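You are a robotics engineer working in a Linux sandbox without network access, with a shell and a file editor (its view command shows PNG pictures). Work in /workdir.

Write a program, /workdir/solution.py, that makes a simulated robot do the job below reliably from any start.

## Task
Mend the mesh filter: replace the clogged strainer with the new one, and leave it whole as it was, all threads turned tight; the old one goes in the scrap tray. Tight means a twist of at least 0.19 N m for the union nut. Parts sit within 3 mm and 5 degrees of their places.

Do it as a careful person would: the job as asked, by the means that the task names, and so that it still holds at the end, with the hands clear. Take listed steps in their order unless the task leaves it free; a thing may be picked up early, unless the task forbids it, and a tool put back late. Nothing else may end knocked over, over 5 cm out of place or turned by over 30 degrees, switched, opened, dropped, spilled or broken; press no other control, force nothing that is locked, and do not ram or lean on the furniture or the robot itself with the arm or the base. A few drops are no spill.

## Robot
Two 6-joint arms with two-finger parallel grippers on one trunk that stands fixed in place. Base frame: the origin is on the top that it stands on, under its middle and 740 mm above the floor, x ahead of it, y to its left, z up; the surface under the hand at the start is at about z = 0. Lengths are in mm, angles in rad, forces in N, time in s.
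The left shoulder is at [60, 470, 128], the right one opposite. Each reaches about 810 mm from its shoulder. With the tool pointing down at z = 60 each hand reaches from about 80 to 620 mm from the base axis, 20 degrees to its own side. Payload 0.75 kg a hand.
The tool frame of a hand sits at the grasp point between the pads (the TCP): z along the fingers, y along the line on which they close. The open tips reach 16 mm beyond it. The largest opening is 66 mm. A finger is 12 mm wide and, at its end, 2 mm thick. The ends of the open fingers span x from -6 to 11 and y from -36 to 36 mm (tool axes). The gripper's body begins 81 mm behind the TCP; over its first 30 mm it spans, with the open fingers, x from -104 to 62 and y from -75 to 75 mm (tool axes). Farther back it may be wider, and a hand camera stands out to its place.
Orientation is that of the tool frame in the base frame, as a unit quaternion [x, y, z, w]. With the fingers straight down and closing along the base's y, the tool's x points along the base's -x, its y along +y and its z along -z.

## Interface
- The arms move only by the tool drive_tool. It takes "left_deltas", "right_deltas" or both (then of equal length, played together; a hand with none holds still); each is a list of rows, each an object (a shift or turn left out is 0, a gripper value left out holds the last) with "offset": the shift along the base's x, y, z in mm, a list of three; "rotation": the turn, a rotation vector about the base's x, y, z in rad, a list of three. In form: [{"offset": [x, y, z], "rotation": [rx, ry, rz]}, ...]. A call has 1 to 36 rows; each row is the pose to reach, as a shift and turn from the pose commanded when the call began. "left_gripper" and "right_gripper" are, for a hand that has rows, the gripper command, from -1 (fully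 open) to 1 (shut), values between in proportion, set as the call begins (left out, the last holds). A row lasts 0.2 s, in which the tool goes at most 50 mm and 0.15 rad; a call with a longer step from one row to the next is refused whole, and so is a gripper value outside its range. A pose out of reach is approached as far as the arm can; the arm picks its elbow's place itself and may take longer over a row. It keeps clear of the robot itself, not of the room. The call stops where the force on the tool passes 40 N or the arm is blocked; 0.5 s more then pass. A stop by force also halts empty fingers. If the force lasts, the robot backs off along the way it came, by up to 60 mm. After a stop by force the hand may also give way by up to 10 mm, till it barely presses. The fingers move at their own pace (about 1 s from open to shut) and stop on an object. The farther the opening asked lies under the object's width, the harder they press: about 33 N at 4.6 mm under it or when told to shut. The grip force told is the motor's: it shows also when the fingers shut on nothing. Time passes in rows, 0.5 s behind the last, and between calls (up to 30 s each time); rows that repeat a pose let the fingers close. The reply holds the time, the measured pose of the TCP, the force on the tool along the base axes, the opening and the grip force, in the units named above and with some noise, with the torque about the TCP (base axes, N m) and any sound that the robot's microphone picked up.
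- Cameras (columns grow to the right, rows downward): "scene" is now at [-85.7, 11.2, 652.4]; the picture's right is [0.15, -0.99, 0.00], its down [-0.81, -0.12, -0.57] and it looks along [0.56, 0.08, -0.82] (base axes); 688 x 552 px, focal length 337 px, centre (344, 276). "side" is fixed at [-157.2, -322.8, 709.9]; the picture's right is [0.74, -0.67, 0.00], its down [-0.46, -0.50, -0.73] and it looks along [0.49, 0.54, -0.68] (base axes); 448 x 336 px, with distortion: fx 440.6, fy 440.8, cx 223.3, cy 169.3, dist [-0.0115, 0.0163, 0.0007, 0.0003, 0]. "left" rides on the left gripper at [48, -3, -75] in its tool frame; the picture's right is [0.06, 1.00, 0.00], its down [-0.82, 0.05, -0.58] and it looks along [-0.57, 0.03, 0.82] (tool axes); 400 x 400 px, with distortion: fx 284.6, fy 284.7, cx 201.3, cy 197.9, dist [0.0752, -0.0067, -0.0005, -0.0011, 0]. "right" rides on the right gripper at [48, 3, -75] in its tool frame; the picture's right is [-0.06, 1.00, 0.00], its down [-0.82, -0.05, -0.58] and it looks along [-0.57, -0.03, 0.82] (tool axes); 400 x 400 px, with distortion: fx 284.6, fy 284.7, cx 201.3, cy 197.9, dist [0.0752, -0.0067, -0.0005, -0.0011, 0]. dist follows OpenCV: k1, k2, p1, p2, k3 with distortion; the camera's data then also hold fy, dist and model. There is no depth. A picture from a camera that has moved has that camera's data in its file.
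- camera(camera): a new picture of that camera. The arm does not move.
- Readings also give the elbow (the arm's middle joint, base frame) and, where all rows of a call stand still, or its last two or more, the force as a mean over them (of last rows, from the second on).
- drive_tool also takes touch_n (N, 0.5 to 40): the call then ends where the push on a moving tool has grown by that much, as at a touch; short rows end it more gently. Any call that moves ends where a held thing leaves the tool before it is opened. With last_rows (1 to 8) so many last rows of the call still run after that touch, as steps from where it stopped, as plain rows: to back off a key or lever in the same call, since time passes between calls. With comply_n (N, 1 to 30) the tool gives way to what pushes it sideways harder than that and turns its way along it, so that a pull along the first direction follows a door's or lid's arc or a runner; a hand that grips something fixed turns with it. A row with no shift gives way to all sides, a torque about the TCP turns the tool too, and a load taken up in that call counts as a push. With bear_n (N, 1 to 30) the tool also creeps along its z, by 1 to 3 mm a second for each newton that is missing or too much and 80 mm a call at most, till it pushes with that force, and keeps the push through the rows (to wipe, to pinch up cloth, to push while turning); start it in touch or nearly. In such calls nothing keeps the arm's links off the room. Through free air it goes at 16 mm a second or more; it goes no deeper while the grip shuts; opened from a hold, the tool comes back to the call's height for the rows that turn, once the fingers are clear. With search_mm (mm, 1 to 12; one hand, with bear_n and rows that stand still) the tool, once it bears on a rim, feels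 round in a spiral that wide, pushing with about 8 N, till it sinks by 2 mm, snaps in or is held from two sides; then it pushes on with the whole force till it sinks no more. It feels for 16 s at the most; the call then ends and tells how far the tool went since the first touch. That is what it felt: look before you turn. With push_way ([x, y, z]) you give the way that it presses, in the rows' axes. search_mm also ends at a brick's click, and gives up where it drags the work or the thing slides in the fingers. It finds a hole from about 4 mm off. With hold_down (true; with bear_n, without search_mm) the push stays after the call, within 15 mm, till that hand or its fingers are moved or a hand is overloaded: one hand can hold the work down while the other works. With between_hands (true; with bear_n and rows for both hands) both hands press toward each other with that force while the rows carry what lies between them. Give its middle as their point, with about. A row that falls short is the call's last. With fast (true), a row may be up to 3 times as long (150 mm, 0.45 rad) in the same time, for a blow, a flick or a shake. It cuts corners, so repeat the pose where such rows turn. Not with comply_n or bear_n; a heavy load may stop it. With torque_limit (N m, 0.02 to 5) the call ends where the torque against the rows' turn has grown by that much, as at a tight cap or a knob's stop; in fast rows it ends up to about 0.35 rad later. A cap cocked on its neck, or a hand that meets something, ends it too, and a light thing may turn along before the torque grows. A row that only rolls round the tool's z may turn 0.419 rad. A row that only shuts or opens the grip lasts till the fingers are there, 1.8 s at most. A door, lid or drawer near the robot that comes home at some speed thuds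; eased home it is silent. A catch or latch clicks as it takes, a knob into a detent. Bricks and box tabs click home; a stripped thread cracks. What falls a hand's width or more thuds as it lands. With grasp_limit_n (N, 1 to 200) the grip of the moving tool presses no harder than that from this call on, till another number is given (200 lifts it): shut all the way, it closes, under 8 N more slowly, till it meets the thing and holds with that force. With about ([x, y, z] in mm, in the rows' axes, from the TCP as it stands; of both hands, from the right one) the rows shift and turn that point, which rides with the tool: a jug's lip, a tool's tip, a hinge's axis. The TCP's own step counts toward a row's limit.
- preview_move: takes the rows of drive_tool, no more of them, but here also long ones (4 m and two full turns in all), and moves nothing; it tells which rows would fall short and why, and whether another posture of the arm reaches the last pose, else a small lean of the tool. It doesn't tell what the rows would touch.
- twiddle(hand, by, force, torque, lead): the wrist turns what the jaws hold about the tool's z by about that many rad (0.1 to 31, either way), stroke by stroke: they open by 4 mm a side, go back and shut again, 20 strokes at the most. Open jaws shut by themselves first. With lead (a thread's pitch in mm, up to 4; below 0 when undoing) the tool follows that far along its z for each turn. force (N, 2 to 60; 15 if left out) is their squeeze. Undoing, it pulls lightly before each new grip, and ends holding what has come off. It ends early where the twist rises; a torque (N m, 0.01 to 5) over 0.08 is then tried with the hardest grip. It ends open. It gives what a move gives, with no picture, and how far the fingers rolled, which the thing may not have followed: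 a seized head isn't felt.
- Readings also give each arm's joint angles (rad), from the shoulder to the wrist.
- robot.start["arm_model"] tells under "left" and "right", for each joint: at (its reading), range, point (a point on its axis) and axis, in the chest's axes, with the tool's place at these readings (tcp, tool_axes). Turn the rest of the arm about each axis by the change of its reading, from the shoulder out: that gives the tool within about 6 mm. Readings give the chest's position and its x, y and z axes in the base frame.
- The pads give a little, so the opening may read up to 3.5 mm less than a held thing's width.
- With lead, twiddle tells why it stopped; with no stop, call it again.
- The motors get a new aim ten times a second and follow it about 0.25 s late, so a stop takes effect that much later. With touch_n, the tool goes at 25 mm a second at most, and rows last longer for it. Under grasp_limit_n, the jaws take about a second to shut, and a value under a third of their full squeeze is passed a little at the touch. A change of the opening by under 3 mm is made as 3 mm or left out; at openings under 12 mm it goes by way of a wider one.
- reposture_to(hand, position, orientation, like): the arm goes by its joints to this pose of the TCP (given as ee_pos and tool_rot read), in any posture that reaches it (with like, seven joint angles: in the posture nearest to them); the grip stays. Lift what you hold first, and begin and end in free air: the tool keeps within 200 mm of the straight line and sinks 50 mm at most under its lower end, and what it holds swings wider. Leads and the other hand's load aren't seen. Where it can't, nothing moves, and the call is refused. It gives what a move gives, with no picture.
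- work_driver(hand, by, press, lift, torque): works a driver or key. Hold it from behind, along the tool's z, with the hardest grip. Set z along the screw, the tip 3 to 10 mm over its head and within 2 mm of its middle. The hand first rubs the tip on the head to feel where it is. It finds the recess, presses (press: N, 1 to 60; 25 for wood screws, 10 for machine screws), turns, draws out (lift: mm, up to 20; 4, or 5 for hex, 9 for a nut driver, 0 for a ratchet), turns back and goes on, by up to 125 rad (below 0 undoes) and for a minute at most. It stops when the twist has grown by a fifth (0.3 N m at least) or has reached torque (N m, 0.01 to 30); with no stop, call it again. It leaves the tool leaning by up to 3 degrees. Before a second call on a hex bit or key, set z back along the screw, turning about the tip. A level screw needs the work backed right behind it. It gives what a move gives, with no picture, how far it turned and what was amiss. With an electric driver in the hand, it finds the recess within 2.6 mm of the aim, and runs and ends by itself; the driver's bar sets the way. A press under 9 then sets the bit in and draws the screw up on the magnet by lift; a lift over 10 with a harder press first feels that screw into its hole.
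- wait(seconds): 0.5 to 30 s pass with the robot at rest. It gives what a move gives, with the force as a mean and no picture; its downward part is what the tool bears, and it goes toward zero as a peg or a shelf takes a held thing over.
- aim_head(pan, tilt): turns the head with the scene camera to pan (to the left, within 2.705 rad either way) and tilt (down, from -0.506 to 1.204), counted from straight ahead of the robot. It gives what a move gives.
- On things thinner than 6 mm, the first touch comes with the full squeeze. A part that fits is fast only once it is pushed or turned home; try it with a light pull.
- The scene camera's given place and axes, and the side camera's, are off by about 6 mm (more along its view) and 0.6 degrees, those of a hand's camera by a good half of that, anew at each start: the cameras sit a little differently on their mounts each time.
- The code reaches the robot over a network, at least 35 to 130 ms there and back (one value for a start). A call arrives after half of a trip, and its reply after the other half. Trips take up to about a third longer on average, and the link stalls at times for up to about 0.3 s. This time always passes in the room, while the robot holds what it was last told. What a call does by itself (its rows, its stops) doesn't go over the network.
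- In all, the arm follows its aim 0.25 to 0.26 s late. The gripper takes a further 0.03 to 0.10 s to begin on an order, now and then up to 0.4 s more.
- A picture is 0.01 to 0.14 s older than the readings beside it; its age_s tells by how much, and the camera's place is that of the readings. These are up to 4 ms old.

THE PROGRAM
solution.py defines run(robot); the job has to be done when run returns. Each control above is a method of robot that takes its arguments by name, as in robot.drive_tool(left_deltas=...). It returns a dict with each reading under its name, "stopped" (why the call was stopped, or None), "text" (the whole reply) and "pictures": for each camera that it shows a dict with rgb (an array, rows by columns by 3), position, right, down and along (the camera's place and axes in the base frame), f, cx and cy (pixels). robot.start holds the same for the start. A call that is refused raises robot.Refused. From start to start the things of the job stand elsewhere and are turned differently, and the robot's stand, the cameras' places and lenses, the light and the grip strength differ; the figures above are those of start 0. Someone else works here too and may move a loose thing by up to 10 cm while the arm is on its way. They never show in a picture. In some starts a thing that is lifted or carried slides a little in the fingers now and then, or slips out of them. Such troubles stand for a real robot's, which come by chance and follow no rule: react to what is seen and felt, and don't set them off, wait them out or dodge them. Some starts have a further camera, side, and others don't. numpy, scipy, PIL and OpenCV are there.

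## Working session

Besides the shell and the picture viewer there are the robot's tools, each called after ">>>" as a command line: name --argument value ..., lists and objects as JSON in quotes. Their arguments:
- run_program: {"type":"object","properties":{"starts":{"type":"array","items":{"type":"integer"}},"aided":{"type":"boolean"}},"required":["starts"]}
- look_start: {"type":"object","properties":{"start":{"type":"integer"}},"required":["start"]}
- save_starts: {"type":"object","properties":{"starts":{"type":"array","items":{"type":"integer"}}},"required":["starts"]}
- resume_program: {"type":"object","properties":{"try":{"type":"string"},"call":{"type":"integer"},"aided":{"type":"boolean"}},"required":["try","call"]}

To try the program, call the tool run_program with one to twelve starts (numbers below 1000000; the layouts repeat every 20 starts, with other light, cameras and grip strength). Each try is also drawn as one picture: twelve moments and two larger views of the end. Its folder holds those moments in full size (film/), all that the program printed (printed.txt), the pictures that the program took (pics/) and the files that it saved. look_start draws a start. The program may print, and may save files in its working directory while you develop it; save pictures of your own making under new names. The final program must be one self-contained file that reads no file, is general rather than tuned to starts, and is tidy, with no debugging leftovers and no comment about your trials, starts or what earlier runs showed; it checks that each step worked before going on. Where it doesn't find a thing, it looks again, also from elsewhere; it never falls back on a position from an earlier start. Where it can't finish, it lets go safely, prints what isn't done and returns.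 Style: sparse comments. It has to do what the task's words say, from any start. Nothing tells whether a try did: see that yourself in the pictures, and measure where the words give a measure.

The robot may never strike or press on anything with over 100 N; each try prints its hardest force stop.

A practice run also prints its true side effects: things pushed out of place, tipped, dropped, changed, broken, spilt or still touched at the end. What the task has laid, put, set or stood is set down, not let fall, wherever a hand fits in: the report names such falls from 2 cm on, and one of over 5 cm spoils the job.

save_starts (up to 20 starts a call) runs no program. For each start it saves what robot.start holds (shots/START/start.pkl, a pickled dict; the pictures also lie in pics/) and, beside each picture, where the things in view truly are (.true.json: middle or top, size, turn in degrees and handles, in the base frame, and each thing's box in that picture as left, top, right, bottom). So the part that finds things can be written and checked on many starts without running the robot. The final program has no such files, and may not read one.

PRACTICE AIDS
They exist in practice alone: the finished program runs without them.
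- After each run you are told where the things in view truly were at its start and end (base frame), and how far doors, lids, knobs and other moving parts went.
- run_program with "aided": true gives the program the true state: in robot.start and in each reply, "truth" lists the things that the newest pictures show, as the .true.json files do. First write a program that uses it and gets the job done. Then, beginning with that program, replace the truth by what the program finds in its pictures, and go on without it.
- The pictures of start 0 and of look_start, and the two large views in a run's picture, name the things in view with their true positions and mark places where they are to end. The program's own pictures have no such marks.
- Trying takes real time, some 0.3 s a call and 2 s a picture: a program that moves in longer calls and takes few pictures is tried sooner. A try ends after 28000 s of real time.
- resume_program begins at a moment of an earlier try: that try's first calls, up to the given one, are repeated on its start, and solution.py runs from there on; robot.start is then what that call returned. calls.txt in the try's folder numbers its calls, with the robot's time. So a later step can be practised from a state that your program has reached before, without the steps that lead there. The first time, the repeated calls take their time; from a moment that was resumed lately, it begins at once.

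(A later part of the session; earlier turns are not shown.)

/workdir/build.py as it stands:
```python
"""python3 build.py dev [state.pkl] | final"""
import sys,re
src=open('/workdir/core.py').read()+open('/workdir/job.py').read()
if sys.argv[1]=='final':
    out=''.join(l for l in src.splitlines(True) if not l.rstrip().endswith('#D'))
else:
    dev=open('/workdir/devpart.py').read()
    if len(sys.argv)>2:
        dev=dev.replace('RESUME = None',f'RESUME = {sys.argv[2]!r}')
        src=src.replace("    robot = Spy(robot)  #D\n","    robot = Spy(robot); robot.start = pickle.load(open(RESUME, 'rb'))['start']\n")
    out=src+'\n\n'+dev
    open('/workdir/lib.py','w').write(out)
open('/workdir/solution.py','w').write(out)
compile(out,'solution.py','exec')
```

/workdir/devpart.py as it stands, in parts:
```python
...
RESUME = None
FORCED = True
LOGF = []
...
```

```bash
cd /workdir && cat core.py
```

```text
from collections import namedtuple
from contextlib import suppress

import cv2
import numpy as np
from scipy.ndimage import map_coordinates
from scipy.spatial.transform import Rotation

UP = np.array([0., 0., 1.])
EYE = np.eye(3)
TCP = np.zeros(3)
TIP = np.array([3.8, 0, 15.5])  # middle of the fingers' ends, in tool axes


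class Trouble(Exception):
    pass


def rot(v):
    return Rotation.from_rotvec(v).as_matrix()


def rotvec(R):
    return Rotation.from_matrix(R).as_rotvec()


def frame(*columns):
    u, _, v = np.linalg.svd(np.array(columns, float).T)
    return u @ v


def norm(v):
    return np.linalg.norm(v, axis=-1)


def unit(v):
    return v / (norm(v)[..., None] + 1e-12)


def at(p, z):
    return np.array([p[0], p[1], z], float)


def grid(centre, reach, step):
    steps = np.arange(-reach, reach + .1, step)
    points = np.stack(np.meshgrid(steps, steps, [0]), -1).reshape(-1, 3)
    return at(centre, 0) + points[norm(points) <= reach]


def spread(*sigmas):
    return np.diag(np.square(np.hstack(sigmas).astype(float)))


# Outlines are arrays of rows (point, tangent, outward direction) in the thing's own frame.

def segment(a, b, out, step=3.):
    a, b = np.array(a, float), np.array(b, float)
    n = max(2, int(norm(b - a) / step))
    points = a + (np.arange(n)[:, None] + .5) / n * (b - a)
    return np.stack(np.broadcast_arrays(points, unit(b - a), np.array(out, float)), 1)


def circle(centre, radius, n=36):
    a = np.arange(n) * 2 * np.pi / n
    out = np.stack([np.cos(a), np.sin(a), 0 * a], 1)
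    return np.stack([np.array(centre) + radius * out, np.cross(UP, out), out], 1)


def rectangle(a, b, z, step=3.):
    c = np.array([(-a, -b, z), (a, -b, z), (a, b, z), (-a, b, z)])
    outs = [(0, -1, 0), (1, 0, 0), (0, 1, 0), (-1, 0, 0)]
    return np.vstack([segment(c[i], c[(i + 1) % 4], outs[i], step) for i in range(4)])


def crosses(eye, points, cylinders, far=1.):
    """Which sight lines meet one of the upright cylinders (foot, top, radius) before `far` times the point."""
    d = points - eye
    d[:, 2] += 1e-9
    hit = np.zeros(len(points), bool)
    for foot, top, radius in cylinders:
        s = np.clip((np.array([[foot], [top]]) - eye[2]) / d[:, 2], 0, far)
        nearest = np.clip(-d[:, :2] @ eye[:2] / norm(d[:, :2]) ** 2, s.min(0), s.max(0))
        hit |= (s[0] != s[1]) & (norm(eye[:2] + nearest[:, None] * d[:, :2]) < radius)
    return hit


def silhouette(cylinders, covers=()):
    def outline(eye):
        parts = []
        for foot, top, radius in cylinders:
            parts += [circle((0, 0, z), radius) for z in (foot, top)]
            if norm(eye[:2]) > radius + 1:
                half = np.arccos(radius / norm(eye[:2]))
                for a in np.arctan2(eye[1], eye[0]) + np.array([-half, half]):
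                    out = np.array([np.cos(a), np.sin(a), 0])
                    parts.append(segment(radius * out + foot * UP, radius * out + top * UP, out))
        rows = np.vstack(parts)
        beside = rows[:, 0] + .3 * rows[:, 2]
        return rows[~crosses(eye, beside, cylinders, 9.) & ~crosses(eye, beside, covers)]
    return outline


def tube(foot, top, radius, bore):
    outer, ring = silhouette([(foot, top, radius)]), circle((0, 0, top), bore)
    ring[:, 2] *= -1
    return lambda eye: np.vstack([outer(eye), ring[ring[:, 2, :2] @ unit(eye[:2]) < .3]])


def plate_outline(eye):
    screws = [circle((x, y, 10.5), 3.6, 8) for x in (-33, 33) for y in (-73, 73)]
    rows = np.vstack([rectangle(45, 85, 10)] + screws)
    hidden = crosses(eye, rows[:, 0], [(10, 74, 31), (60, 160, 25)])
    for y in range(-66, 67, 11):
        hidden |= crosses(eye - (0, y, 0), rows[:, 0] - (0, y, 0), [(11, 50, 21)])
    return rows[~hidden]


def finger_corners(width, side):
    """Outer edge, the two corners of the tip, inner edge: the finger as its camera sees it, in tool axes."""
    near = np.array([9.13, side * (width / 2 + .25), 15.5])
    far = np.array([-1.5, side * (width / 2 + .37), 15.78])
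    return np.array([near + (3.7, side * 21.9, -30), near, far, far + (-5.1, 0, -30)])


def finger_outline(width):
    parts = []
    for side in (-1, 1):
        c = finger_corners(width, side)
        parts += [segment(c[0], c[1], (1, 0, 0), 2), segment(c[1], c[2], UP, 1)[1:-1], segment(c[2], c[3], (-1, 0, 0), 2)]
    return lambda eye: np.vstack(parts)


def sample(image, uv):
    return map_coordinates(image, [uv[..., 1], uv[..., 0]], order=1, mode='nearest')


def table_colour(picture):
    some = picture['rgb'][::4, ::4].reshape(-1, 3) + 1.
    some = some[(some[:, 0] > 45) & (some[:, 0] < 2.4 * some[:, 1])]
    warmth = some[:, 0] / some[:, 2]
    return np.median(some[warmth > .75 * np.percentile(warmth, 85)], 0)


class View:
    """A picture with its camera; colours are taken relative to the table's."""

    def __init__(self, picture, table):
        self.R = frame(picture['right'], picture['down'], picture['along'])
        self.t = np.array(picture['position'], float)
        self.focal = np.array([picture['f'], picture.get('fy', picture['f'])], float)
        self.centre = np.array([picture['cx'], picture['cy']], float)
        self.dist = np.array(picture.get('dist', np.zeros(5)), float)
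        self.rgb = cv2.GaussianBlur((picture['rgb'] / table).astype(np.float32), (0, 0), .7)
        r, g, b = self.rgb.transpose(2, 0, 1)
        self.light = (g + b) / 2
        self.pale = b - r
        self.red = r - g
        self.blue = b - 3 * r
        self.grey = b > 1.35 * r + .05
        self.scarlet = g < .55 * r - .03
        self.wood = ~self.grey & (g > .7 * r) & (r > .2)
        self.masked = np.pad(np.zeros(np.subtract(g.shape, 8), np.uint8), 4, constant_values=1)

    def pixels(self, points):
        """Pixels of points given in the camera's axes."""
        xy = points[..., :2] / np.maximum(points[..., 2:], 1)
        x, y = np.moveaxis(np.clip(xy, -3, 3), -1, 0)
        k1, k2, p1, p2, k3 = self.dist
        r2 = np.minimum(x * x + y * y, 2)
        gain = 1 + r2 * (k1 + r2 * (k2 + r2 * k3))
        xy = np.stack([x * gain + 2 * p1 * x * y + p2 * (r2 + 2 * x * x),
                       y * gain + 2 * p2 * x * y + p1 * (r2 + 2 * y * y)], -1)
        return xy * self.focal + self.centre

    def project(self, points):
        return self.pixels((points - self.t) @ self.R)

    def on_level(self, uv, z):
        """Where the sight lines of pixels meet the height z."""
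        xy = (np.asarray(uv, float).reshape(-1, 1, 2) - self.centre) / self.focal
        xy = cv2.undistortPoints(xy, EYE, self.dist).reshape(np.shape(uv))
        d = np.concatenate([xy, np.ones_like(xy[..., :1])], -1) @ self.R.T
        return self.t + d * (z - self.t[2]) / np.minimum(d[..., 2:], -1e-3)

    def seen(self, uv):
        return sample(self.masked, uv) == 0

    def cover(self, mask, points):
        """The share of the points, along their last axis but one, that show the mask."""
        u, v = np.moveaxis(np.rint(self.project(points)).astype(int), -1, 0)
        mask = mask & (self.masked == 0)
        return mask[np.clip(v, 0, mask.shape[0] - 1), np.clip(u, 0, mask.shape[1] - 1)].mean(-1)

    def find(self, mask, shape, places):
        """At which place an upright cylinder of the mask's colour best stands free on the table, and how well."""
        foot, top, radius, margin = shape
        ring = circle((0, 0, 0), 1, 12)[:, 0]
        height = ((foot + top) / 2 + np.sign(ring[:, 0].round(2)) * (top - foot) / 2)[:, None] * UP
        ahead = unit((places - self.t) * (1, 1, 0))[:, None]
        out = ring[:, :1] * ahead + ring[:, 1:2] * np.cross(UP, ahead)
        middle = places[:, None] + height
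        score = (self.cover(mask, np.hstack([middle + .8 * radius * out, middle - .4 * radius * ahead]))
                 - 2 * self.cover(~self.wood, middle + (radius + margin) * out))
        best = places[score.argmax()]
        good = (score > score.max() - .08) & (norm(places - best) < radius)
        return places[good].mean(0), score.max()

    def relative(self, p, R=EYE):
        return self.R.T @ (p - self.t), self.R.T @ R

    def trace(self, rows, pose):
        p, R = pose
        points = rows[:, 0] @ R.T + p
        uv, along, out = (self.pixels(points + d @ R.T) for d in (0 * UP, .1 * rows[:, 1], .1 * rows[:, 2]))
        normal = unit(along - uv)[:, ::-1] * (1, -1)
        return uv, normal * np.sign(((out - uv) * normal).sum(1))[:, None]

    def rough_match(self, image, uv, normal, reach, turns, scales, step):
        """The shift, turn and scale in the picture that lay an outline best on falling edges."""
        soft = cv2.GaussianBlur(image, (0, 0), 1.3)
        gx, gy = (np.pad(cv2.Sobel(soft, -1, *k) / 8 * (self.masked == 0), 1) for k in ((1, 0), (0, 1)))
        shifts = np.arange(-reach, reach + 1, 2)
        middle = uv.mean(0)
        best, found = -np.inf, uv
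        for turn in turns:
            for scale in scales:
                moved = middle + scale * (uv - middle) @ rot(turn * UP)[:2, :2]
                u, v = np.rint(moved + 1).astype(int).T[:, :, None, None]
                u, v = np.clip(u + shifts, 0, gx.shape[1] - 1), np.clip(v + shifts[:, None], 0, gx.shape[0] - 1)
                fall = -(gx[v, u] * normal[:, :1, None] + gy[v, u] * normal[:, 1:, None])
                score = np.clip(fall, -.15 * step, .6 * step).sum(0)
                i, j = np.unravel_index(score.argmax(), score.shape)
                if score[i, j] > best:
                    best, found = score[i, j], moved + (shifts[j], shifts[i])
        return found

    def edges(self, image, uv, normal, reach, step):
        """The offset along each normal of the steepest fall, and whether there is one."""
        s = np.arange(-reach - 1, reach + 1.01, .25)
        profile = sample(image, uv[:, None] + s[:, None] * normal[:, None])
        fall, s = profile[:, :-8] - profile[:, 8:], s[4:-4]
        k = fall.argmax(1)
        weight = np.clip(fall - .6 * fall.max(1, keepdims=True), 0, None) * (abs(s - s[k, None]) < 1.6)
        offset = weight @ s / (weight.sum(1) + 1e-9)
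        return offset, (fall.max(1) > step / 2) & (k > 0) & (k < len(s) - 1)

    def fit(self, image, outline, place, start, cov, step, reach=0, turns=(0,), scales=(1,)):
        """Refine the parameters of `place` (a pose in camera axes) till the outline lies on edges of the image.

        Returns them, their covariance, the number of points on an edge and their share of those in view."""
        x = start = np.array(start, float)
        prior = np.linalg.inv(cov)
        deltas = np.diag(np.sqrt(np.diag(cov)) * 1e-3)

        def visible():
            p, R = place(x)
            rows = outline(-p @ R)
            return (rows, *self.trace(rows, (p, R)))

        def solve(x, rows, goal, normal, scale):
            def misfit(x):
                p, R = place(x)
                return ((self.pixels(rows[:, 0] @ R.T + p) - goal) * normal).sum(1)
            r = misfit(x)
            J = np.stack([(misfit(x + d) - r) / d.sum() for d in deltas], 1)
            for _ in range(4):
                weight = 4 / (1 + (r / scale) ** 2)
                info = J.T @ (J * weight[:, None]) + prior
                change = -np.linalg.solve(info, J.T @ (weight * r) + prior @ (x - start))
                x, r = x + change, r + J @ change
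            return x, info, r

        rows, uv, normal = visible()
        if reach and len(rows) > 8:
            goal = self.rough_match(image, uv, normal, reach, turns, scales, step)
            for _ in range(2):
                x = solve(x, rows, goal, normal, 50)[0]
        for reach in (5, 4, 3, 2, 2):
            rows, uv, normal = visible()
            offset, good = self.edges(image, uv, normal, reach, step)
            seen = self.seen(uv)
            good &= seen
            if good.sum() < 8:
                return start, cov, 0, 0.
            goal = uv + offset[:, None] * normal
            x, info, r = solve(x, rows[good], goal[good], normal[good], reach / 4)
        hits = int((abs(r) < .9).sum())
        return x, np.linalg.inv(info), hits, hits / seen.sum()


class Arm:
    """One arm. Its moves bring `point`, given in tool axes, to a place, with the fingers leaned outward by `tilt`
    and turned by `roll`."""

    PLAY = np.array([.002, .012, .0055, .0035, .005, .0035])
    STIFFNESS = np.array([43, 265, 227, 10, 37, 10]) * 1e3
    # errors of the joint readings, the camera's mount (turn, shift) and the arm's foot (shift, lean)
    DOUBT = spread([.03, .01, .015, .05, .03, .07], [.006] * 3, [5] * 3, [12, 12, 2], [.003] * 2)

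    def __init__(self, rig, name):
        self.rig, self.name = rig, name
        model = rig.state['arm_model'][name]
        chest, axes = np.array(rig.state['chest position']), frame(*rig.state['chest axes'])
        self.used = np.flatnonzero(norm(np.array(model['axis'], float)) > .5)
        self.zero = np.array(model['at'])[self.used]
        self.limits = np.array(model['range'])[self.used].T
        self.pivots = np.array(model['point'])[self.used] @ axes.T + chest
        self.axes = unit(np.array(model['axis'])[self.used] @ axes.T)
        self.end = axes @ model['tcp'] + chest, axes @ frame(*model['tool_axes'])
        self.shoulder = self.pivots[1]
        self.roll_sign = np.sign(self.axes[5] @ self.end[1][:, 2])
        view = View(rig.state['pictures'][name], rig.tables[name])
        p, R = self.chain(self.joints())
        self.mount = (view.t - p) @ R, R.T @ view.R
        self.error, self.cov = np.zeros(17), self.DOUBT
        self.command = self.plan = self.joints()
        self.sag = np.zeros(6)
        self.adrift = True  # the pose that the robot takes as commanded may differ from `command`
        self.point, self.tilt, self.roll = TIP, 0., 0.
        self.held = None

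    def reading(self, key):
        return np.array(self.rig.state[f'{self.name}_{key}'], float)

    def chain(self, q, jacobian=False):
        p, R, pivots, axes = np.zeros(3), EYE, [], []
        for pivot, axis, turn in zip(self.pivots, self.axes, rot(self.axes * (q - self.zero)[:, None])):
            pivots.append(R @ pivot + p)
            axes.append(R @ axis)
            p, R = p + R @ (pivot - turn @ pivot), R @ turn
        p, R = R @ self.end[0] + p, R @ self.end[1]
        return (p, R, np.hstack([np.cross(axes, p - pivots), axes]).T) if jacobian else (p, R)

    def inverse(self, p, R, q):
        weight = np.array([1, 1, 1, 200, 200, 200.])
        for _ in range(40):
            p1, R1, J = self.chain(q, True)
            miss = np.hstack([p - p1, rotvec(R @ R1.T)]) * weight
            if norm(miss) < .02:
                break
            J = J * weight[:, None]
            change = np.linalg.solve(J.T @ J + 9 * np.eye(6), J.T @ miss)
            q = q + change / max(1, abs(change).max() / .3)
        return q, norm(miss)

    def joints(self):
        q = self.reading('joint angles')[self.used]
        p, _, J = self.chain(q, True)
        return q + J[:3].T @ np.linalg.solve(J[:3] @ J[:3].T + 5e3 * EYE, self.reading('ee_pos') - p)

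    def true_pose(self, q, error):
        p, R = self.chain(q + error[:6])
        lean = rot([*error[15:17], 0])
        return lean @ (p - self.shoulder) + self.shoulder + error[12:15], lean @ R

    def pose(self, q=None):
        p, R = self.true_pose(self.joints() if q is None else q, self.error)
        return p + R @ self.point, R

    def place(self):
        return self.pose()[0]

    def heading(self, p):
        return np.arctan2(*(p - self.shoulder - self.error[12:15])[1::-1])

    def attitude(self, p, tilt, roll):
        return rot(self.heading(p) * UP) @ rot([0, -tilt, 0]) @ np.diag([-1., 1, -1]) @ rot(roll * UP)

    def angles(self, q):
        p, R = self.pose(q)
        z = rot(-self.heading(p) * UP) @ R[:, 2]
        tilt, roll = np.arctan2(z[0], -z[2]), self.roll_sign * q[5]
        return tilt, roll + rotvec(self.attitude(p, tilt, roll).T @ R)[2]

    def solve(self, p, tilt, roll, seed=None, bend=.4):
        """Joint readings for a pose, or None where the elbow would be bent by less than `bend`."""
        R = self.attitude(p, tilt, roll)
        if seed is None:
            seed = np.array([self.heading(p) * self.axes[0, 2], .2, 1.3, 0, 1.6 - 1.5 * tilt, self.roll_sign * roll])
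        lean = rot([*self.error[15:17], 0])
        tcp = (p - R @ self.point - self.shoulder - self.error[12:15]) @ lean + self.shoulder
        q, miss = self.inverse(tcp, lean.T @ R, seed + self.error[:6])
        q = q - self.error[:6]
        inside = (q > self.limits[0] + .03).all() and (q < self.limits[1] - .03).all()
        return q if miss < 1 and inside and q[2] > bend else None

    def lean(self, places, least=0.):
        """Choose the smallest tilt with which all the places are in easy reach."""
        for tilt in np.arange(least, 1.1, .05):
            if all(self.solve(p, tilt, self.roll, bend=.7) is not None for p in places):
                self.tilt = tilt
                return
        raise Trouble(f'the {self.name} arm cannot reach {np.round(places)}')

    def drive(self, commands=(), **options):
        """Play joint commands as rows; with none the hand holds still."""
        p0, R0 = self.chain(self.command)
        commands = list(commands) or [self.command]
        rows = []
        for q in commands:
            p, R = self.chain(q)
            rows.append({'offset': (p - p0).tolist(), 'rotation': rotvec(R @ R0.T).tolist()})
        state = self.rig.call('drive_tool', **{f'{self.name}_deltas': rows}, **options)
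        self.command = commands[-1]
        if state['stopped'] or 'out of reach' in state['text']:
            self.command = self.plan = self.joints()
            self.adrift = True
        if self.held and self.width() < 6.5:
            part, self.held, self.point = self.held, None, TIP
            self.plan = self.joints()
            raise Trouble(f'the {part.name} slipped out of the fingers')
        return state['stopped']

    def anchor(self):
        """In free air, tell the robot the commanded pose outright."""
        if not self.adrift:
            return
        position, R = self.chain(self.command)
        like = np.zeros(len(self.reading('joint angles')))
        like[self.used] = self.command
        with suppress(self.rig.robot.Refused):
            self.rig.call('reposture_to', hand=self.name, position=position.tolist(),
                          orientation=Rotation.from_matrix(R).as_quat().tolist(), like=like.tolist())
            self.adrift = False

    def spin(self, roll, step=.4, rest=0, **options):
        """Roll the hand and leave the other joints as they are told."""
        turn = np.eye(6)[5] * self.roll_sign * (roll - self.roll)
        shares = np.linspace(0, 1, int(abs(turn[5]) / step) + 2)[1:].tolist() + [1] * rest
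        self.plan, self.roll = self.plan + turn, roll
        stopped = self.drive([self.command + share * turn for share in shares], **options)
        if stopped:
            self.roll = self.angles(self.plan)[1]
        return stopped

    def move(self, p, step=3., load=0., **options):
        """A straight move from the pose last aimed at, pushing down with `load`; joints are led by their friction."""
        begin = np.hstack([self.pose(self.plan)[0], self.angles(self.plan)])
        way = np.hstack([p, self.tilt, self.roll]) - begin
        n = int(max(norm(way[:3]) / step, (abs(way[3:]).sum() + norm(way[:2]) / 300) / .12)) + 1
        commands, q = [], self.plan
        for share in np.arange(1, n + 1) / n:
            pose, last = begin + share * way, q
            q = self.solve(pose[:3], *pose[3:], last)
            if q is None:
                raise Trouble(f'the {self.name} arm cannot reach {np.round(p)}')
            lead = np.clip((q - last) / (.1 * abs(q - last).max() + 1e-4), -1, 1) * self.PLAY
            _, R, J = self.chain(q, True)
            commands.append(q + self.sag + lead - load * (J[2] + np.cross(R @ self.point, UP) @ J[3:]) / self.STIFFNESS)
        jump = commands[0] - self.command
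        commands = [self.command + jump / 2] * bool(abs(jump).max() > .012) + commands
        self.plan = q
        for i in range(0, len(commands), 36):
            stopped = self.drive(commands[i:i + 36], **options)
            if stopped:
                return stopped

    def go(self, p, step=25.):
        """Move through free air, and learn the joints' sag from what is left."""
        stopped = self.move(p, step)
        if stopped:
            raise Trouble(f'the {self.name} arm was stopped: {stopped}')
        self.sag = np.clip(self.sag + .5 * (self.plan - self.joints()), -.05, .05)

    def travel(self, p, height, step=25.):
        """Go up to the height, across and down."""
        here = self.pose(self.plan)[0]
        if norm((p - here)[:2]) > 10:
            if here[2] < height - 5:
                self.go(at(here, height), step)
            if p[2] < height - 5:
                self.go(at(p, height), step)
        self.go(p, step)

    def settle(self):
        """Shake the friction out with a dying swing, in free air."""
        self.anchor()
        for _ in range(3):
            centre = self.plan + self.sag
            self.drive([centre + self.PLAY * size * (-1) ** i for i, size in enumerate(np.linspace(2.3, 0, 10))])
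            miss = self.plan - self.joints()
            self.sag = np.clip(self.sag + .8 * miss, -.05, .05)
            if abs(miss).max() < .004:
                break

    def rehearse(self, p, hover, within=.6, bias=0.):
        """Come straight down to `hover` mm over p till that ends where it should. Returns what to add to the aim."""
        side = rot(self.heading(p) * UP)[:, 1]
        for gain in (.8, .6, .5, .4):
            self.move(p + bias + (hover + 10) * UP + 1.5 * side, 10)
            self.move(p + bias + hover * UP)
            miss = p + hover * UP - self.place()
            log('      rehearse', miss)  #D
            if norm(miss * (1, 1, .4)) < within:
                break
            bias = bias + gain * np.clip(miss, -5, 5)
        return bias

    def press(self, p, force):
        """Push straight down over p from the height at hand; returns the height reached."""
        z = self.place()[2]
        above = self.solve(at(p, z + 1), self.tilt, self.roll, self.plan)
        self.plan = self.plan if above is None else above
        self.move(at(p, z - 1), 1.5, force)
        show(self, f'press {force}')  #D
        return self.place()[2]

    def swing(self, p, tilt):
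        """Pass the wrist's straight position, with the whole arm in one plane."""
        self.anchor()
        q = self.solve(p, tilt, self.roll)
        if q is None:
            raise Trouble(f'the {self.name} arm cannot reach {np.round(p)}')
        commands = np.linspace(self.command, q + self.sag, 20)
        commands[:, 3] = 0
        self.plan, self.tilt = q, tilt
        if self.drive(commands):
            raise Trouble(f'the {self.name} arm was stopped')

    def open(self, width=66.):
        self.held = None
        self.drive(**{f'{self.name}_gripper': 1 - width / 33})

    def shut(self, force=60):
        self.drive(**{f'{self.name}_gripper': 1.}, grasp_limit_n=force)
        return self.width()

    def width(self):
        return float(self.reading('width'))

    def upright(self):
        """The tool's axes in which a thing stands upright at the present tilt, as columns."""
        return self.attitude(self.shoulder + (500, 0, 0), self.tilt, self.roll).T

    def camera_pose(self, q, error):
        p, R = self.true_pose(q, error)
        return p + R @ (self.mount[0] + error[9:12]), R @ rot(error[6:9]) @ self.mount[1]

    def in_camera(self, error):
        """The tool's pose in the camera's axes."""
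        R = (rot(error[6:9]) @ self.mount[1]).T
        return -R @ (self.mount[0] + error[9:12]), R

    def shoot(self):
        return self.rig.picture(self.name), self.joints()

    def look(self, plate=None, fingers=False, shot=None):
        """A picture from the hand. The fingers and the filter's plate in it correct the arm's model."""
        picture, q = shot or self.shoot()
        view = View(picture, self.rig.tables[self.name])
        R = view.R @ self.mount[1].T
        q = self.inverse(view.t - R @ self.mount[0], R, q)[0]
        if fingers:
            dark = -np.minimum(view.rgb.mean(2), 1.2)
            x, cov, hits, share = view.fit(dark, finger_outline(self.width()), self.in_camera, self.error, self.cov,
                                           .3, 30, scales=np.arange(.88, 1.17, .02))
            log('   fingers', hits, share)  #D
            if share > .6:
                self.error, self.cov = x, cov
        p, R = self.in_camera(self.error)
        for side in (-1, 1):
            c = view.pixels(finger_corners(self.width(), side) @ R.T + p)
            c[[0, 3]] += 12 * (c[[0, 3]] - c[[1, 2]])
            cv2.fillPoly(view.masked, [np.rint(c).astype(np.int32)], 1)
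        view.masked = cv2.dilate(view.masked, np.ones((7, 7), np.uint8))
        view.t, view.R = self.camera_pose(q, self.error)
        view.calibrated = plate is not None and self.calibrate(view, q, plate)
        return view

    def follow(self):
        """Measure how the held part hangs in the fingers, and set `point` and `tilt` to match."""
        view, part = self.look(), self.held
        t, T = self.in_camera(self.error)

        def in_tool(x):
            turn = rot([*x[3:], 0])
            return TIP + x[:3] + turn @ (self.point - TIP), turn @ self.upright()

        def place(x):
            p, R = in_tool(x)
            return t + T @ p, T @ R

        x, _, hits, share = view.fit(getattr(view, part.colour), part.outline, place, np.zeros(5), spread(part.play),
                                     part.step, 14, scales=(.92, .96, 1, 1.04))
        followed(self, view, x, in_tool(x)[0], hits, share)  #D
        if hits > 18 and share > .45:
            self.point, self.tilt = in_tool(x)[0], self.tilt + x[4]
        return view

    def calibrate(self, view, q, plate):
        def camera(x):
            t, R = self.camera_pose(q, x[:17])
            return t + x[17:20], rot(x[20:]) @ R

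        def place(x):
            t, R = camera(x)
            return (plate[0] - t) @ R, R.T @ plate[1]

        cov = spread(np.zeros(17), [.3] * 3, [.001] * 3)
        cov[:17, :17] = self.cov
        sweep = (60, np.arange(-.18, .19, .03), (.95, 1, 1.05)) if self.cov[0, 0] > .9 * self.DOUBT[0, 0] else (16,)
        x, cov, hits, share = view.fit(view.light, plate_outline, place, np.pad(self.error, (0, 6)), cov, .16, *sweep)
        log('   plate', hits, share, self.true_pose(q, x[:17])[0] - self.true_pose(q, self.error)[0])  #D
        if hits < 45 or share < .6:
            return False
        self.error, self.cov = x[:17], cov[:17, :17] + spread([.0004] * 6, np.zeros(6), [.15] * 3, [0, 0])
        view.t, view.R = camera(x)
        return True


class Rig:
    def __init__(self, robot):
        self.robot, self.state = robot, robot.start
        self.tables = {name: table_colour(picture) for name, picture in self.state['pictures'].items()}
        self.left, self.right = Arm(self, 'left'), Arm(self, 'right')

    def call(self, name, **arguments):
        self.state = getattr(self.robot, name)(**arguments)
        return self.state

    def picture(self, camera):
        return self.robot.camera(camera=camera)['pictures'][camera]

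    def view(self, camera):
        return View(self.picture(camera), self.tables[camera])
```

```bash
cd /workdir && sed -n 1,420p job.py
```

```text
# Heights over the table when the filter is whole, and sizes of its parts.
SEAT, RIM, FLANGE, SHOULDER = 50., 58., 115., 142.
LENGTH, SPIGOT = 62., 8.
ON_NIPPLE = 77.  # height of the TCP when the palm rests on the bowl's nipple
OVER_FILTER, OVER_PARTS = 185., 145.
TIGHT = .33  # N m over the wrist's friction
STROKE = 2.

# How a part shows: colour, contrast of its outline, the outline over its foot, and its play in the fingers.
Part = namedtuple('Part', 'name colour step outline play', defaults=[None] * 4)
BOWL = Part('bowl', 'blue', .5, tube(16, 82, 23, 20), (2, 1, 4, .02, .06))
PARKED_BOWL = Part('bowl', 'blue', .8, silhouette([(18, 84, 23)]))
PLUG = Part('plug', 'red', .15, silhouette([(8, 11, 13.6), (11, 25, 5.6)]), (.7, .5, 4, .001, .001))
PLUGGED = PLUG._replace(name='plugged strainer', outline=silhouette([(62, 65, 13.6), (65, 79, 5.6)]))
NEW = Part('new strainer', 'pale', .3, silhouette([(0, 7, 13), (7, 55, 12.4), (55, 62, 13)]))
CLOGGED = Part('clogged strainer')


def sleeve_shows(view, foot):
    """How much of the sleeve's front is blue where it should be over a bowl's foot."""
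    front = 23 * unit(at(view.t - foot, 0)) @ rot(np.outer((-.7, 0, .7), UP))
    return view.cover(view.blue > 0, (foot + front[:, None] + np.arange(30, 80, 5)[:, None] * UP).reshape(-1, 3))


class Job:
    def __init__(self, robot):
        self.rig = Rig(robot)
        self.arms = [self.rig.left, self.rig.right]
        self.head = self.rig.state['head pan, tilt']
        self.taken = {}

    def steps(self):
        return [('find the parts', self.survey),
                ('undo the union nut', self.unscrew),
                ('set the bowl aside', self.park_bowl),
                ('take out the clogged strainer and pull its plug', self.pull_strainer),
                ('lay the clogged strainer in the tray', self.scrap_strainer),
                ('plug the new strainer', self.fit_plug),
                ('seat the new strainer', self.seat_strainer),
                ('put the bowl back', self.return_bowl),
                ('tighten the union nut', self.screw)]

    # Looking

    def overviews(self):
        """Pictures of the whole table, each from elsewhere."""
        yield self.rig.view('scene')
        for arm in self.arms:
            self.stand_by(arm)
        for pan, tilt in ((0, 0), (.4, 0), (-.4, 0), (0, -.3)):
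            self.rig.call('aim_head', pan=self.head[0] + pan, tilt=self.head[1] + tilt)
            view = self.rig.view('scene')
            self.rig.call('aim_head', pan=self.head[0], tilt=self.head[1])
            yield view
        if 'side' in self.rig.tables:
            yield self.rig.view('side')

    def search(self, name, finder):
        for view in self.overviews():
            found = finder(view)
            if found is not None:
                log('search', name, found)  #D
                return found
        raise Trouble(f'the {name} is not to be seen')

    def off_plate(self, places):
        """How far places lie from the filter's plate."""
        return norm(np.maximum(abs((places - self.filter) @ self.plate[1])[..., :2] - (45, 85), 0))

    def table(self, step, clear=10):
        places = grid(self.filter, 480, step)
        keep = (self.off_plate(places) > clear) & (norm(places) > 75) & (places[:, 0] > -20)
        for arm in self.arms:
            keep &= norm((places - arm.shoulder)[:, :2]) > 130
        return places[keep]

    def find_plate(self, view):
        _, _, stats, centres = cv2.connectedComponentsWithStats((view.blue > .1).astype(np.uint8))
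        best, found = 30, None
        for k in 1 + np.argsort(-stats[1:, 4])[:8]:
            p = view.on_level(centres[k], 85)[:2]
            for yaw in np.arange(12) * np.pi / 12 if stats[k, 4] > 40 and norm(p) < 700 else ():
                x, _, hits, share = view.fit(view.light, plate_outline, lambda x: view.relative(at(x, 0), rot(x[2] * UP)),
                                             [*p, yaw], spread(15, 15, .3), .16, 6, (-.1, 0, .1))
                if hits * share > best and share > .55 and norm(x[:2] - p) < 20 and sleeve_shows(view, at(x, SEAT)) > .75:
                    best, found = hits * share, (at(x, 0), rot(x[2] * UP))
        return found

    def find_tray(self, view):
        p, score = view.find(view.grey, (4, 20, 48, 58), self.table(8, 45))
        for _ in range(4):
            places = grid(p, 100, 4)
            share = view.cover(view.grey, places[:, None] + 30 * UP) * (self.off_plate(places) > 10)
            p = share @ places / (share.sum() + 1e-9)
        log('   tray', p, score)  #D
        return p if score > .72 else None

    def find_strainer(self, view, places=None):
        mask = view.grey & (view.blue < 0) | view.scarlet
        p, score = view.find(mask, (0, LENGTH, 13, 7), self.table(4) if places is None else places)
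        log('   strainer', p, score)  #D
        return p if score > .68 else None

    def find_bowl(self, view, places=None):
        """The bowl's foot: on the filter, or on the table."""
        log('   bowl on filter', sleeve_shows(view, at(self.filter, SEAT)))  #D
        if places is None and sleeve_shows(view, at(self.filter, SEAT)) > .75:
            return at(self.filter, SEAT)
        p, score = view.find(view.grey, (20, 84, 23, 14), self.table(5, 25) if places is None else places)
        log('   bowl', p, score, sleeve_shows(view, p))  #D
        return p if score > .6 and sleeve_shows(view, p) > .4 else None

    def free_spot(self, arm, near, room):
        """The nearest bare spot of table with that much room, in easy reach of the arm."""
        def finder(view):
            places = self.table(10, room)
            places = places[(norm(places) > 130) & (places[:, 0] > 90) & (places[:, 0] < self.filter[0] + 20)]
            for p, distance in self.taken.values():
                places = places[norm(places - p) > distance + room]
            reach = norm((places - arm.shoulder)[:, :2])
            places = places[(reach > 230) & (reach < 540)]
            places = places[view.cover(view.wood, places[:, None] + grid(TCP, room, 8)) > .9]
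            return places[norm(places - near).argmin()] if len(places) else None
        return self.search('free spot', finder)

    def measure(self, view, part, p, sigmas=(4, 4, .01)):
        """Where a part that stands upright near p is by its outline, or None."""
        x, _, hits, share = view.fit(getattr(view, part.colour), part.outline, view.relative, p, spread(*sigmas), part.step, 8)
        log('   outline', part.name, x, 'moved', x - p, hits, share)  #D
        return x if hits > 20 and share > .45 else None

    def approach(self, arm, part, finder, p, middle, hover):
        """Come to hover over a loose part last seen at p. Returns its place as the hand's camera measures it."""
        def look():
            view = arm.look()
            if arm.held:
                view.masked |= cv2.dilate(view.scarlet.astype(np.uint8), np.ones((5, 5), np.uint8))
            return view

        for _ in range(5):
            p = self.search(part.name, finder) if p is None else p
            arm.travel(at(p, OVER_PARTS), OVER_PARTS)
            arm.go(at(p, middle) + arm.attitude(p, arm.tilt, 0) @ (arm.point - (8, 0, 170 - middle)))
            view = look()
            aimed, p = p, finder(view, grid(p, 60, 2))
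            p = p if p is None else self.measure(view, part, p)
            if p is not None and norm(p - aimed) < 20:
                arm.go(at(p, hover))
                arm.settle()
                p = self.measure(look(), part, p, (2, 2, .01))
                if p is not None:
                    return p
        raise Trouble(f'the {part.name} could not be made out')

    # Moving

    def stand_by(self, arm):
        here = arm.place()
        arm.travel(np.array([330, np.copysign(400, arm.shoulder[1]), 240]), max(OVER_FILTER, min(here[2], 240)), 35)

    def calibrate(self, arm):
        """Learn the arm's errors from views of the filter's plate."""
        shots, target = [], at(self.filter, 20)
        arm.error, arm.cov = np.zeros(17), arm.DOUBT
        try:
            for lean, roll in [(0, 0), (.35, 0), (0, 2.4), (0, -1.5), (0, 0), (.2, .8), (.3, -.7), (0, 0)]:
                arm.point, arm.roll = np.array([-20, 0, 215.]), roll
                arm.lean([target], .35)
                arm.tilt += lean
                arm.go(target, 35)
                shot = arm.shoot()
                if arm.look(self.plate, len(shots) < 3, shot).calibrated:
                    shots.append(shot)
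                if len(shots) >= 5 and not roll:
                    break
        finally:
            arm.point, arm.roll = TIP, 0.
        # The first views were matched with a rough model, so all are matched again, backwards.
        for _ in range(2):
            arm.cov = arm.DOUBT / 2
            good = sum(arm.look(self.plate, i < 3, shot).calibrated for i, shot in enumerate(shots[::-1]))
        if good < 4:
            raise Trouble(f'the {arm.name} hand does not see the filter well')

    def over_filter(self, arm, height):
        arm.travel(at(self.filter, height), OVER_FILTER)
        arm.settle()
        arm.look(self.plate)

    def pick(self, arm, part, foot, shoulder):
        """Lift a part by its knob, with the fingertips on the shoulder that lies so high over its foot."""
        arm.open(26)
        p = foot + (shoulder + 5 * np.sin(arm.tilt)) * UP
        bias = arm.rehearse(p, 5, 1)
        arm.open(19)
        arm.move(p + bias, load=2)
        show(arm, f'touch {p}')  #D
        if not 11 < arm.shut() < 14.5:
            self.let_go(arm)
            raise Trouble(f'the {part.name} could not be gripped')
        show(arm, 'pinch')  #D
        p, R = arm.pose()
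        arm.held, arm.point, arm.tilt = part, TIP + (foot - p) @ R * (1, 0, 1), arm.angles(arm.joints())[0]
        arm.move(foot + 15 * UP)
        if foot[2] > RIM / 2:
            arm.go(at(foot, OVER_PARTS if part is BOWL else RIM + 25), 6)

    def let_go(self, arm):
        arm.open(max(28, arm.width() + 18))
        arm.point = TIP
        arm.go(arm.place() + 30 * UP, 8)

    def set_down(self, arm, spot):
        arm.travel(spot + 20 * UP, OVER_PARTS, 15)
        if arm.held.outline:
            arm.follow()
        arm.move(spot + 3 * UP)
        for _ in range(3):
            if arm.press(spot, 3) < spot[2] + 1.5:
                break
        if arm.place()[2] > spot[2] + 12:
            arm.move(spot + 45 * UP, 8)
            raise Trouble(f'something lies under the {arm.held.name}')
        arm.move(arm.place() + UP)
        show(arm, 'eased')  #D
        self.let_go(arm)

    def feel_in(self, arm, mouth, spacing, rings):
        """Lower the held part into a mouth; where it lands on the rim, try again a little aside."""
        bias = 0
        for ring in range(1, rings + 1):
            for aside in [TCP, *circle(TCP, ring * spacing, 6 * ring)[:, 0]]:
                arm.move(mouth + aside + bias + 15 * UP, 5)
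                arm.follow()
                bias = arm.rehearse(mouth + aside, 3, bias=bias)
                aim = mouth + aside + bias
                arm.move(aim - 3 * UP, 2, 2)
                show(arm, f'feel {aside}')  #D
                if arm.place()[2] < mouth[2] - 1.2 and arm.press(aim, 6) < mouth[2] - 2.5:
                    return aim
        raise Trouble(f'the {arm.held.name} does not go in')

    def push_home(self, arm, aim, home, forces):
        """Press the held part down to the height `home`, and let go of it there."""
        axis, drift = arm.place(), 0
        for force in forces:
            z = arm.press(aim - drift, force)
            drift += np.clip(arm.place() - axis, -2, 2)
            if z < home - 4:
                raise Trouble(f'there is nothing under the {arm.held.name}')
        if z > home + 1.5:
            z = arm.press(aim - drift, forces[-1] + 6)
        arm.press(aim, 0)
        if z > home + 2.5:
            raise Trouble(f'the {arm.held.name} does not go home')
        self.let_go(arm)

    def clear_hands(self):
        for arm in self.arms:
            with suppress(Trouble, self.rig.robot.Refused):
                if arm.held:
                    self.set_down(arm, self.free_spot(arm, at(arm.place(), 0), 40))
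            with suppress(Trouble, self.rig.robot.Refused):
                self.stand_by(arm)

    # The union nut

    def over_nut(self, roll):
        arm = self.turner
        arm.point, arm.roll = TCP, 0.
        arm.open()
        arm.lean([at(self.filter, OVER_FILTER + 15)])
        arm.travel(at(self.filter, OVER_FILTER + 15), OVER_FILTER + 15)
        arm.tilt = 0.
        arm.go(at(self.filter, 160))
        arm.spin(roll)
        arm.settle()
        arm.look(self.plate)
        self.axis = self.filter
        self.straddle_nut()

    def straddle_nut(self):
        self.turner.move(at(self.axis, ON_NIPPLE + 16), 10)
        self.turner.move(at(self.axis, ON_NIPPLE + 5))

    def take_nut(self, roll, force):
        arm = self.turner
        if arm.width() < 64:
            arm.open()
        if abs(arm.roll - roll) > .01:
            arm.spin(roll)
        for load in (6, 8, 10):
            if arm.place()[2] > ON_NIPPLE + 1.3 or arm.adrift and load == 6:
                arm.press(self.axis, load)
        held = 54 < arm.shut(force) < 60
        show(arm, 'nut')  #D
        # Shutting draws the hand toward the axis, also where it has met the sleeve for the nut.
        p, R = arm.pose()
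        self.axis = self.axis + R[:, 1] * (at(p - self.axis, 0) @ R[:, 1])
        if not held:
            arm.open()
            self.straddle_nut()
        return held

    def turn_nut(self, roll, step, **options):
        """Returns the angle through which the hand rolled and kept its grip, and why it stopped early."""
        arm = self.turner
        before = arm.angles(arm.joints())[1]
        stopped = arm.spin(roll, step, **options)
        show(arm, 'turned')  #D
        return abs(arm.angles(arm.joints())[1] - before) * (arm.width() > 54), stopped

    def leave_nut(self):
        arm = self.turner
        arm.open()
        arm.move(at(self.axis, 160), 10)
        arm.spin(0.)
        arm.point = TIP
        arm.lean([at(self.filter, OVER_FILTER)], .2)
        arm.go(at(self.filter, OVER_FILTER))

    def nut_lifts(self):
        arm = self.turner
        z = arm.place()[2]
        arm.plan = arm.joints()
        arm.move(at(self.axis, z + 7))
        free = arm.place()[2] > z + 4 and arm.width() > 54
        show(arm, f'lift {free}')  #D
        arm.move(at(self.axis, z))
        return free

    def twist(self):
        """Roll on by a little and read the torque at rest."""
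        arm = self.turner
        arm.spin(arm.roll + .05, rest=2)
        log('   twist', arm.reading('wrist_torque')[2], arm.angles(arm.joints())[1], arm.width())  #D
        return arm.reading('wrist_torque')[2]

    def tighten(self, friction):
        """Twist on in small steps while the nut resists; true once it holds the torque wanted."""
        twists = [self.twist() - friction]
        for _ in range(12):
            twists.append(self.twist() - friction)
            if not .12 < np.mean(twists[-2:]) < TIGHT:
                break
        return np.mean(twists[-2:]) >= TIGHT

    # The steps. Each can be begun again after a trouble.

    def survey(self):
        for arm in self.arms:
            self.stand_by(arm)
            arm.anchor()
        self.plate = self.search('filter', self.find_plate)
        self.filter = self.plate[0]
        self.taken['tray'] = self.search('tray', self.find_tray), 90
        self.taken['strainer'] = self.search(NEW.name, self.find_strainer), 45
        self.arms.sort(key=lambda arm: norm(arm.shoulder - self.taken['strainer'][0]) - norm(arm.shoulder - self.taken['tray'][0]))
        self.fitter, self.helper = self.arms
        farther = norm(self.fitter.shoulder - self.filter) - norm(self.helper.shoulder - self.filter)
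        self.turner = self.helper if farther > 40 else self.fitter
        for arm in self.arms:
            if arm is not self.turner:
                self.calibrate(arm)
                self.stand_by(arm)
        self.calibrate(self.turner)

    def unscrew(self):
        arm, turned, free = self.turner, 0, False
        self.over_nut(STROKE)
        for stroke in range(12):
            if self.take_nut(STROKE, 25 if stroke < 6 else 33):
                turned += self.turn_nut(-STROKE, .3 if turned > 1 else .15)[0]
                free = turned > 20 and arm.width() > 54 and self.nut_lifts()
            if free:
                break
        self.leave_nut()
        if not free:
            raise Trouble('the union nut does not come free')

    def fetch_bowl(self, goal):
        arm = self.turner
        p = self.search(BOWL.name, self.find_bowl)
        arm.lean([at(q, OVER_PARTS + 110) for q in (p, goal)], .1)
        if p[2] > 0:
            self.over_filter(arm, 180)
        else:
            p = self.approach(arm, PARKED_BOWL, self.find_bowl, p, 70, 135)
        self.pick(arm, BOWL, p, SHOULDER - SEAT)

    def park_bowl(self):
        arm = self.turner
        self.taken['strainer'] = self.search(NEW.name, self.find_strainer), 45
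        spot = self.free_spot(arm, self.filter + 130 * unit(at(arm.shoulder - self.filter, 0)), 55)
        if not arm.held:
            self.fetch_bowl(spot)
        self.set_down(arm, spot)
        self.taken['bowl'] = spot, 40
        if arm is not self.fitter:
            self.stand_by(arm)

    def pull_plug(self):
        """Hold the strainer with the helping hand and draw the plug out of it, a little harder each time."""
        arm, helper = self.fitter, self.helper
        start, hold = arm.place(), helper.pose(helper.plan)[0]
        if 16 < helper.shut() < 28:
            helper.held, gap = CLOGGED, arm.place()[2] - helper.place()[2]
            for force in (0, 5, 10, 15, 20, 25):
                if force:
                    helper.move(hold, load=force)
                arm.move(start + 16 * UP, load=-force)
                show(arm, f'pull {force}'), show(helper)  #D
                if arm.place()[2] - helper.place()[2] > gap + 11:
                    arm.go(start + 35 * UP, 10)
                    arm.held, arm.point = PLUG, arm.point + (LENGTH - SPIGOT) * arm.upright()[:, 2]
                    return
            helper.move(hold)
            arm.move(start)
```

```bash
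cd /workdir && sed -n 420,560p job.py; sed -i 's/^FORCED = True/FORCED = False/' devpart.py; python3 build.py dev; grep -n FORCED job.py core.py devpart.py
```

```text
            arm.move(start)
        helper.open()
        raise Trouble('the plug does not come out of the clogged strainer')

    def pull_strainer(self):
        arm, helper = self.fitter, self.helper
        spot = self.free_spot(arm, np.array([200, np.copysign(50, arm.shoulder[1]), 0]), 35)
        if not arm.held:
            arm.lean([at(self.filter, OVER_PARTS + 80), at(spot, 300), at(self.taken['strainer'][0], OVER_PARTS + 80)], .2)
            self.over_filter(arm, 165)
            self.pick(arm, PLUGGED, at(self.filter, SEAT), FLANGE - SEAT)
        arm.travel(at(spot, 170), OVER_PARTS, 15)
        arm.follow()
        middle = arm.pose()[0] + LENGTH / 2 * UP
        back = -rot(helper.heading(middle) * UP)[:, 0]
        helper.point, helper.tilt = TIP - (0, 0, 16), 0.
        helper.open()
        helper.go(at(middle + 210 * back, 230), 35)
        helper.swing(at(middle + 120 * back, 230), np.pi / 2)
        try:
            helper.go(middle + 55 * back)
            helper.settle()
            helper.go(middle, 10)
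            self.pull_plug()
        finally:
            helper.go(middle + 120 * back)
            helper.swing(at(middle + 210 * back, 230), 0.)
            helper.point = TIP
        self.stand_by(arm)

    def scrap_strainer(self):
        arm = self.helper
        if not arm.held:
            raise Trouble('the clogged strainer is lost')
        self.stand_by(arm)
        tray = self.search('tray', self.find_tray)
        arm.travel(at(tray, 60), OVER_PARTS)
        view, floor = arm.look(), circle(at(tray, 4), 35)[:, 0]
        log('floor', view.cover(view.grey, floor), view.cover(~view.grey, floor))  #D
        if view.cover(view.grey, floor) < 1.2 * view.cover(~view.grey, floor):
            raise Trouble('the tray is not under the hand')
        self.set_down(arm, at(tray, 4))
        view = arm.look()
        keepview(view, 'scrapped', tray)  #D
        self.stand_by(arm)
        self.taken['tray'] = tray, 90
        if view.cover(~view.grey, grid(tray, 35, 4) + 17 * UP) < .08:
            raise Trouble('the clogged strainer does not lie in the tray')

    def fit_plug(self):
        arm = self.fitter
        if not arm.held:
            raise Trouble('the plug is lost')
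        p = self.approach(arm, NEW, self.find_strainer, None, LENGTH / 2, LENGTH + 25)
        aim = self.feel_in(arm, at(p, LENGTH), 1.5, 2)
        self.push_home(arm, aim, LENGTH - SPIGOT, (10, 15, 19, 22))
        self.taken['strainer'] = p, 45

    def seat_strainer(self):
        arm = self.fitter
        if not arm.held:
            p = self.measure(arm.look(), PLUGGED, self.taken['strainer'][0], (4, 4, .5))
            p = None if FORCED else p  #D
            if p is None:
                p = self.approach(arm, PLUGGED, self.find_strainer, None, LENGTH / 2, 100)
            self.pick(arm, PLUGGED, p, FLANGE - SEAT)
        arm.travel(at(self.filter, RIM + 25), OVER_PARTS, 15)
        arm.settle()
        aim = self.feel_in(arm, at(self.filter, RIM), 1.8, 2)
        self.push_home(arm, aim, SEAT, (10, 16))
        self.taken['strainer'] = at(self.filter, SEAT), 45
        p = self.measure(arm.look(), PLUGGED, at(self.filter, SEAT), (3, 3, 3))
        tr(self.rig, 'plug', 'new')  #D
        if p is None or norm(p - at(self.filter, SEAT)) > 5:
            raise Trouble('the new strainer does not sit in its place')
        if arm is not self.turner:
            self.stand_by(arm)

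    def return_bowl(self):
        arm = self.turner
        if arm.held:
            self.set_down(arm, self.taken['bowl'][0])
            self.stand_by(arm)
            self.calibrate(arm)
        self.fetch_bowl(self.filter)
        arm.travel(at(self.filter, OVER_PARTS), OVER_PARTS, 15)
        aim = self.feel_in(arm, at(self.filter, FLANGE), 2, 1)
        arm.move(at(aim, RIM + 15), 4)
        aim = self.feel_in(arm, at(self.filter, RIM), 1.5, 2)
        self.push_home(arm, aim, SEAT, (8,))
        tr(self.rig, 'bowl', 'nut', 'sleeve', cam=arm.name)  #D

    def screw(self):
        arm, turned, tight = self.turner, 0, False
        self.over_nut(-STROKE - .2)
        arm.press(self.axis, 6)
        friction = np.clip(np.mean([self.twist() for _ in range(4)]), .04, .12)
        for _ in range(12):
            if self.take_nut(-STROKE, 15 if turned < 22 else 27):
                angle, stopped = self.turn_nut(STROKE, .3 if turned < 13 else .12, torque_limit=.32)
                turned += angle
                tight = (stopped or turned > 19) and self.take_nut(0., 27) and self.tighten(friction)
            if tight:
                break
        self.leave_nut()
        log('turned', turned)  #D
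        # The sleeve rides on the nut, and so shows how far down its thread the nut is.
        p = self.measure(arm.look(self.plate), PARKED_BOWL, at(self.filter, SEAT), (1, 1, 3))
        tr(self.rig, 'bowl', 'nut', 'sleeve')  #D
        if not tight or turned < 15 and (p is None or p[2] > SEAT):
            self.unscrew()
            raise Trouble('the union nut does not run home on its thread')


def run(robot):
    robot = Spy(robot)  #D
    job = Job(robot)
    steps, tries = job.steps(), 0
    job, steps = maybe_resume(job, steps, robot)  #D
    while steps and tries < 4:
        name, step = steps[0]
        keep(job, name)  #D
        try:
            step()
            steps, tries = steps[1:], 0
        except (Trouble, robot.Refused) as trouble:
            print(f'Trouble ({name}): {trouble}.')
            trace(job)  #D
            tries += 1
    job.clear_hands()
    if steps:
        print('Not done:', '; '.join(name for name, _ in steps))
    finish(job)  #D
job.py:482:            p = None if FORCED else p  #D
devpart.py:5:FORCED = False
```

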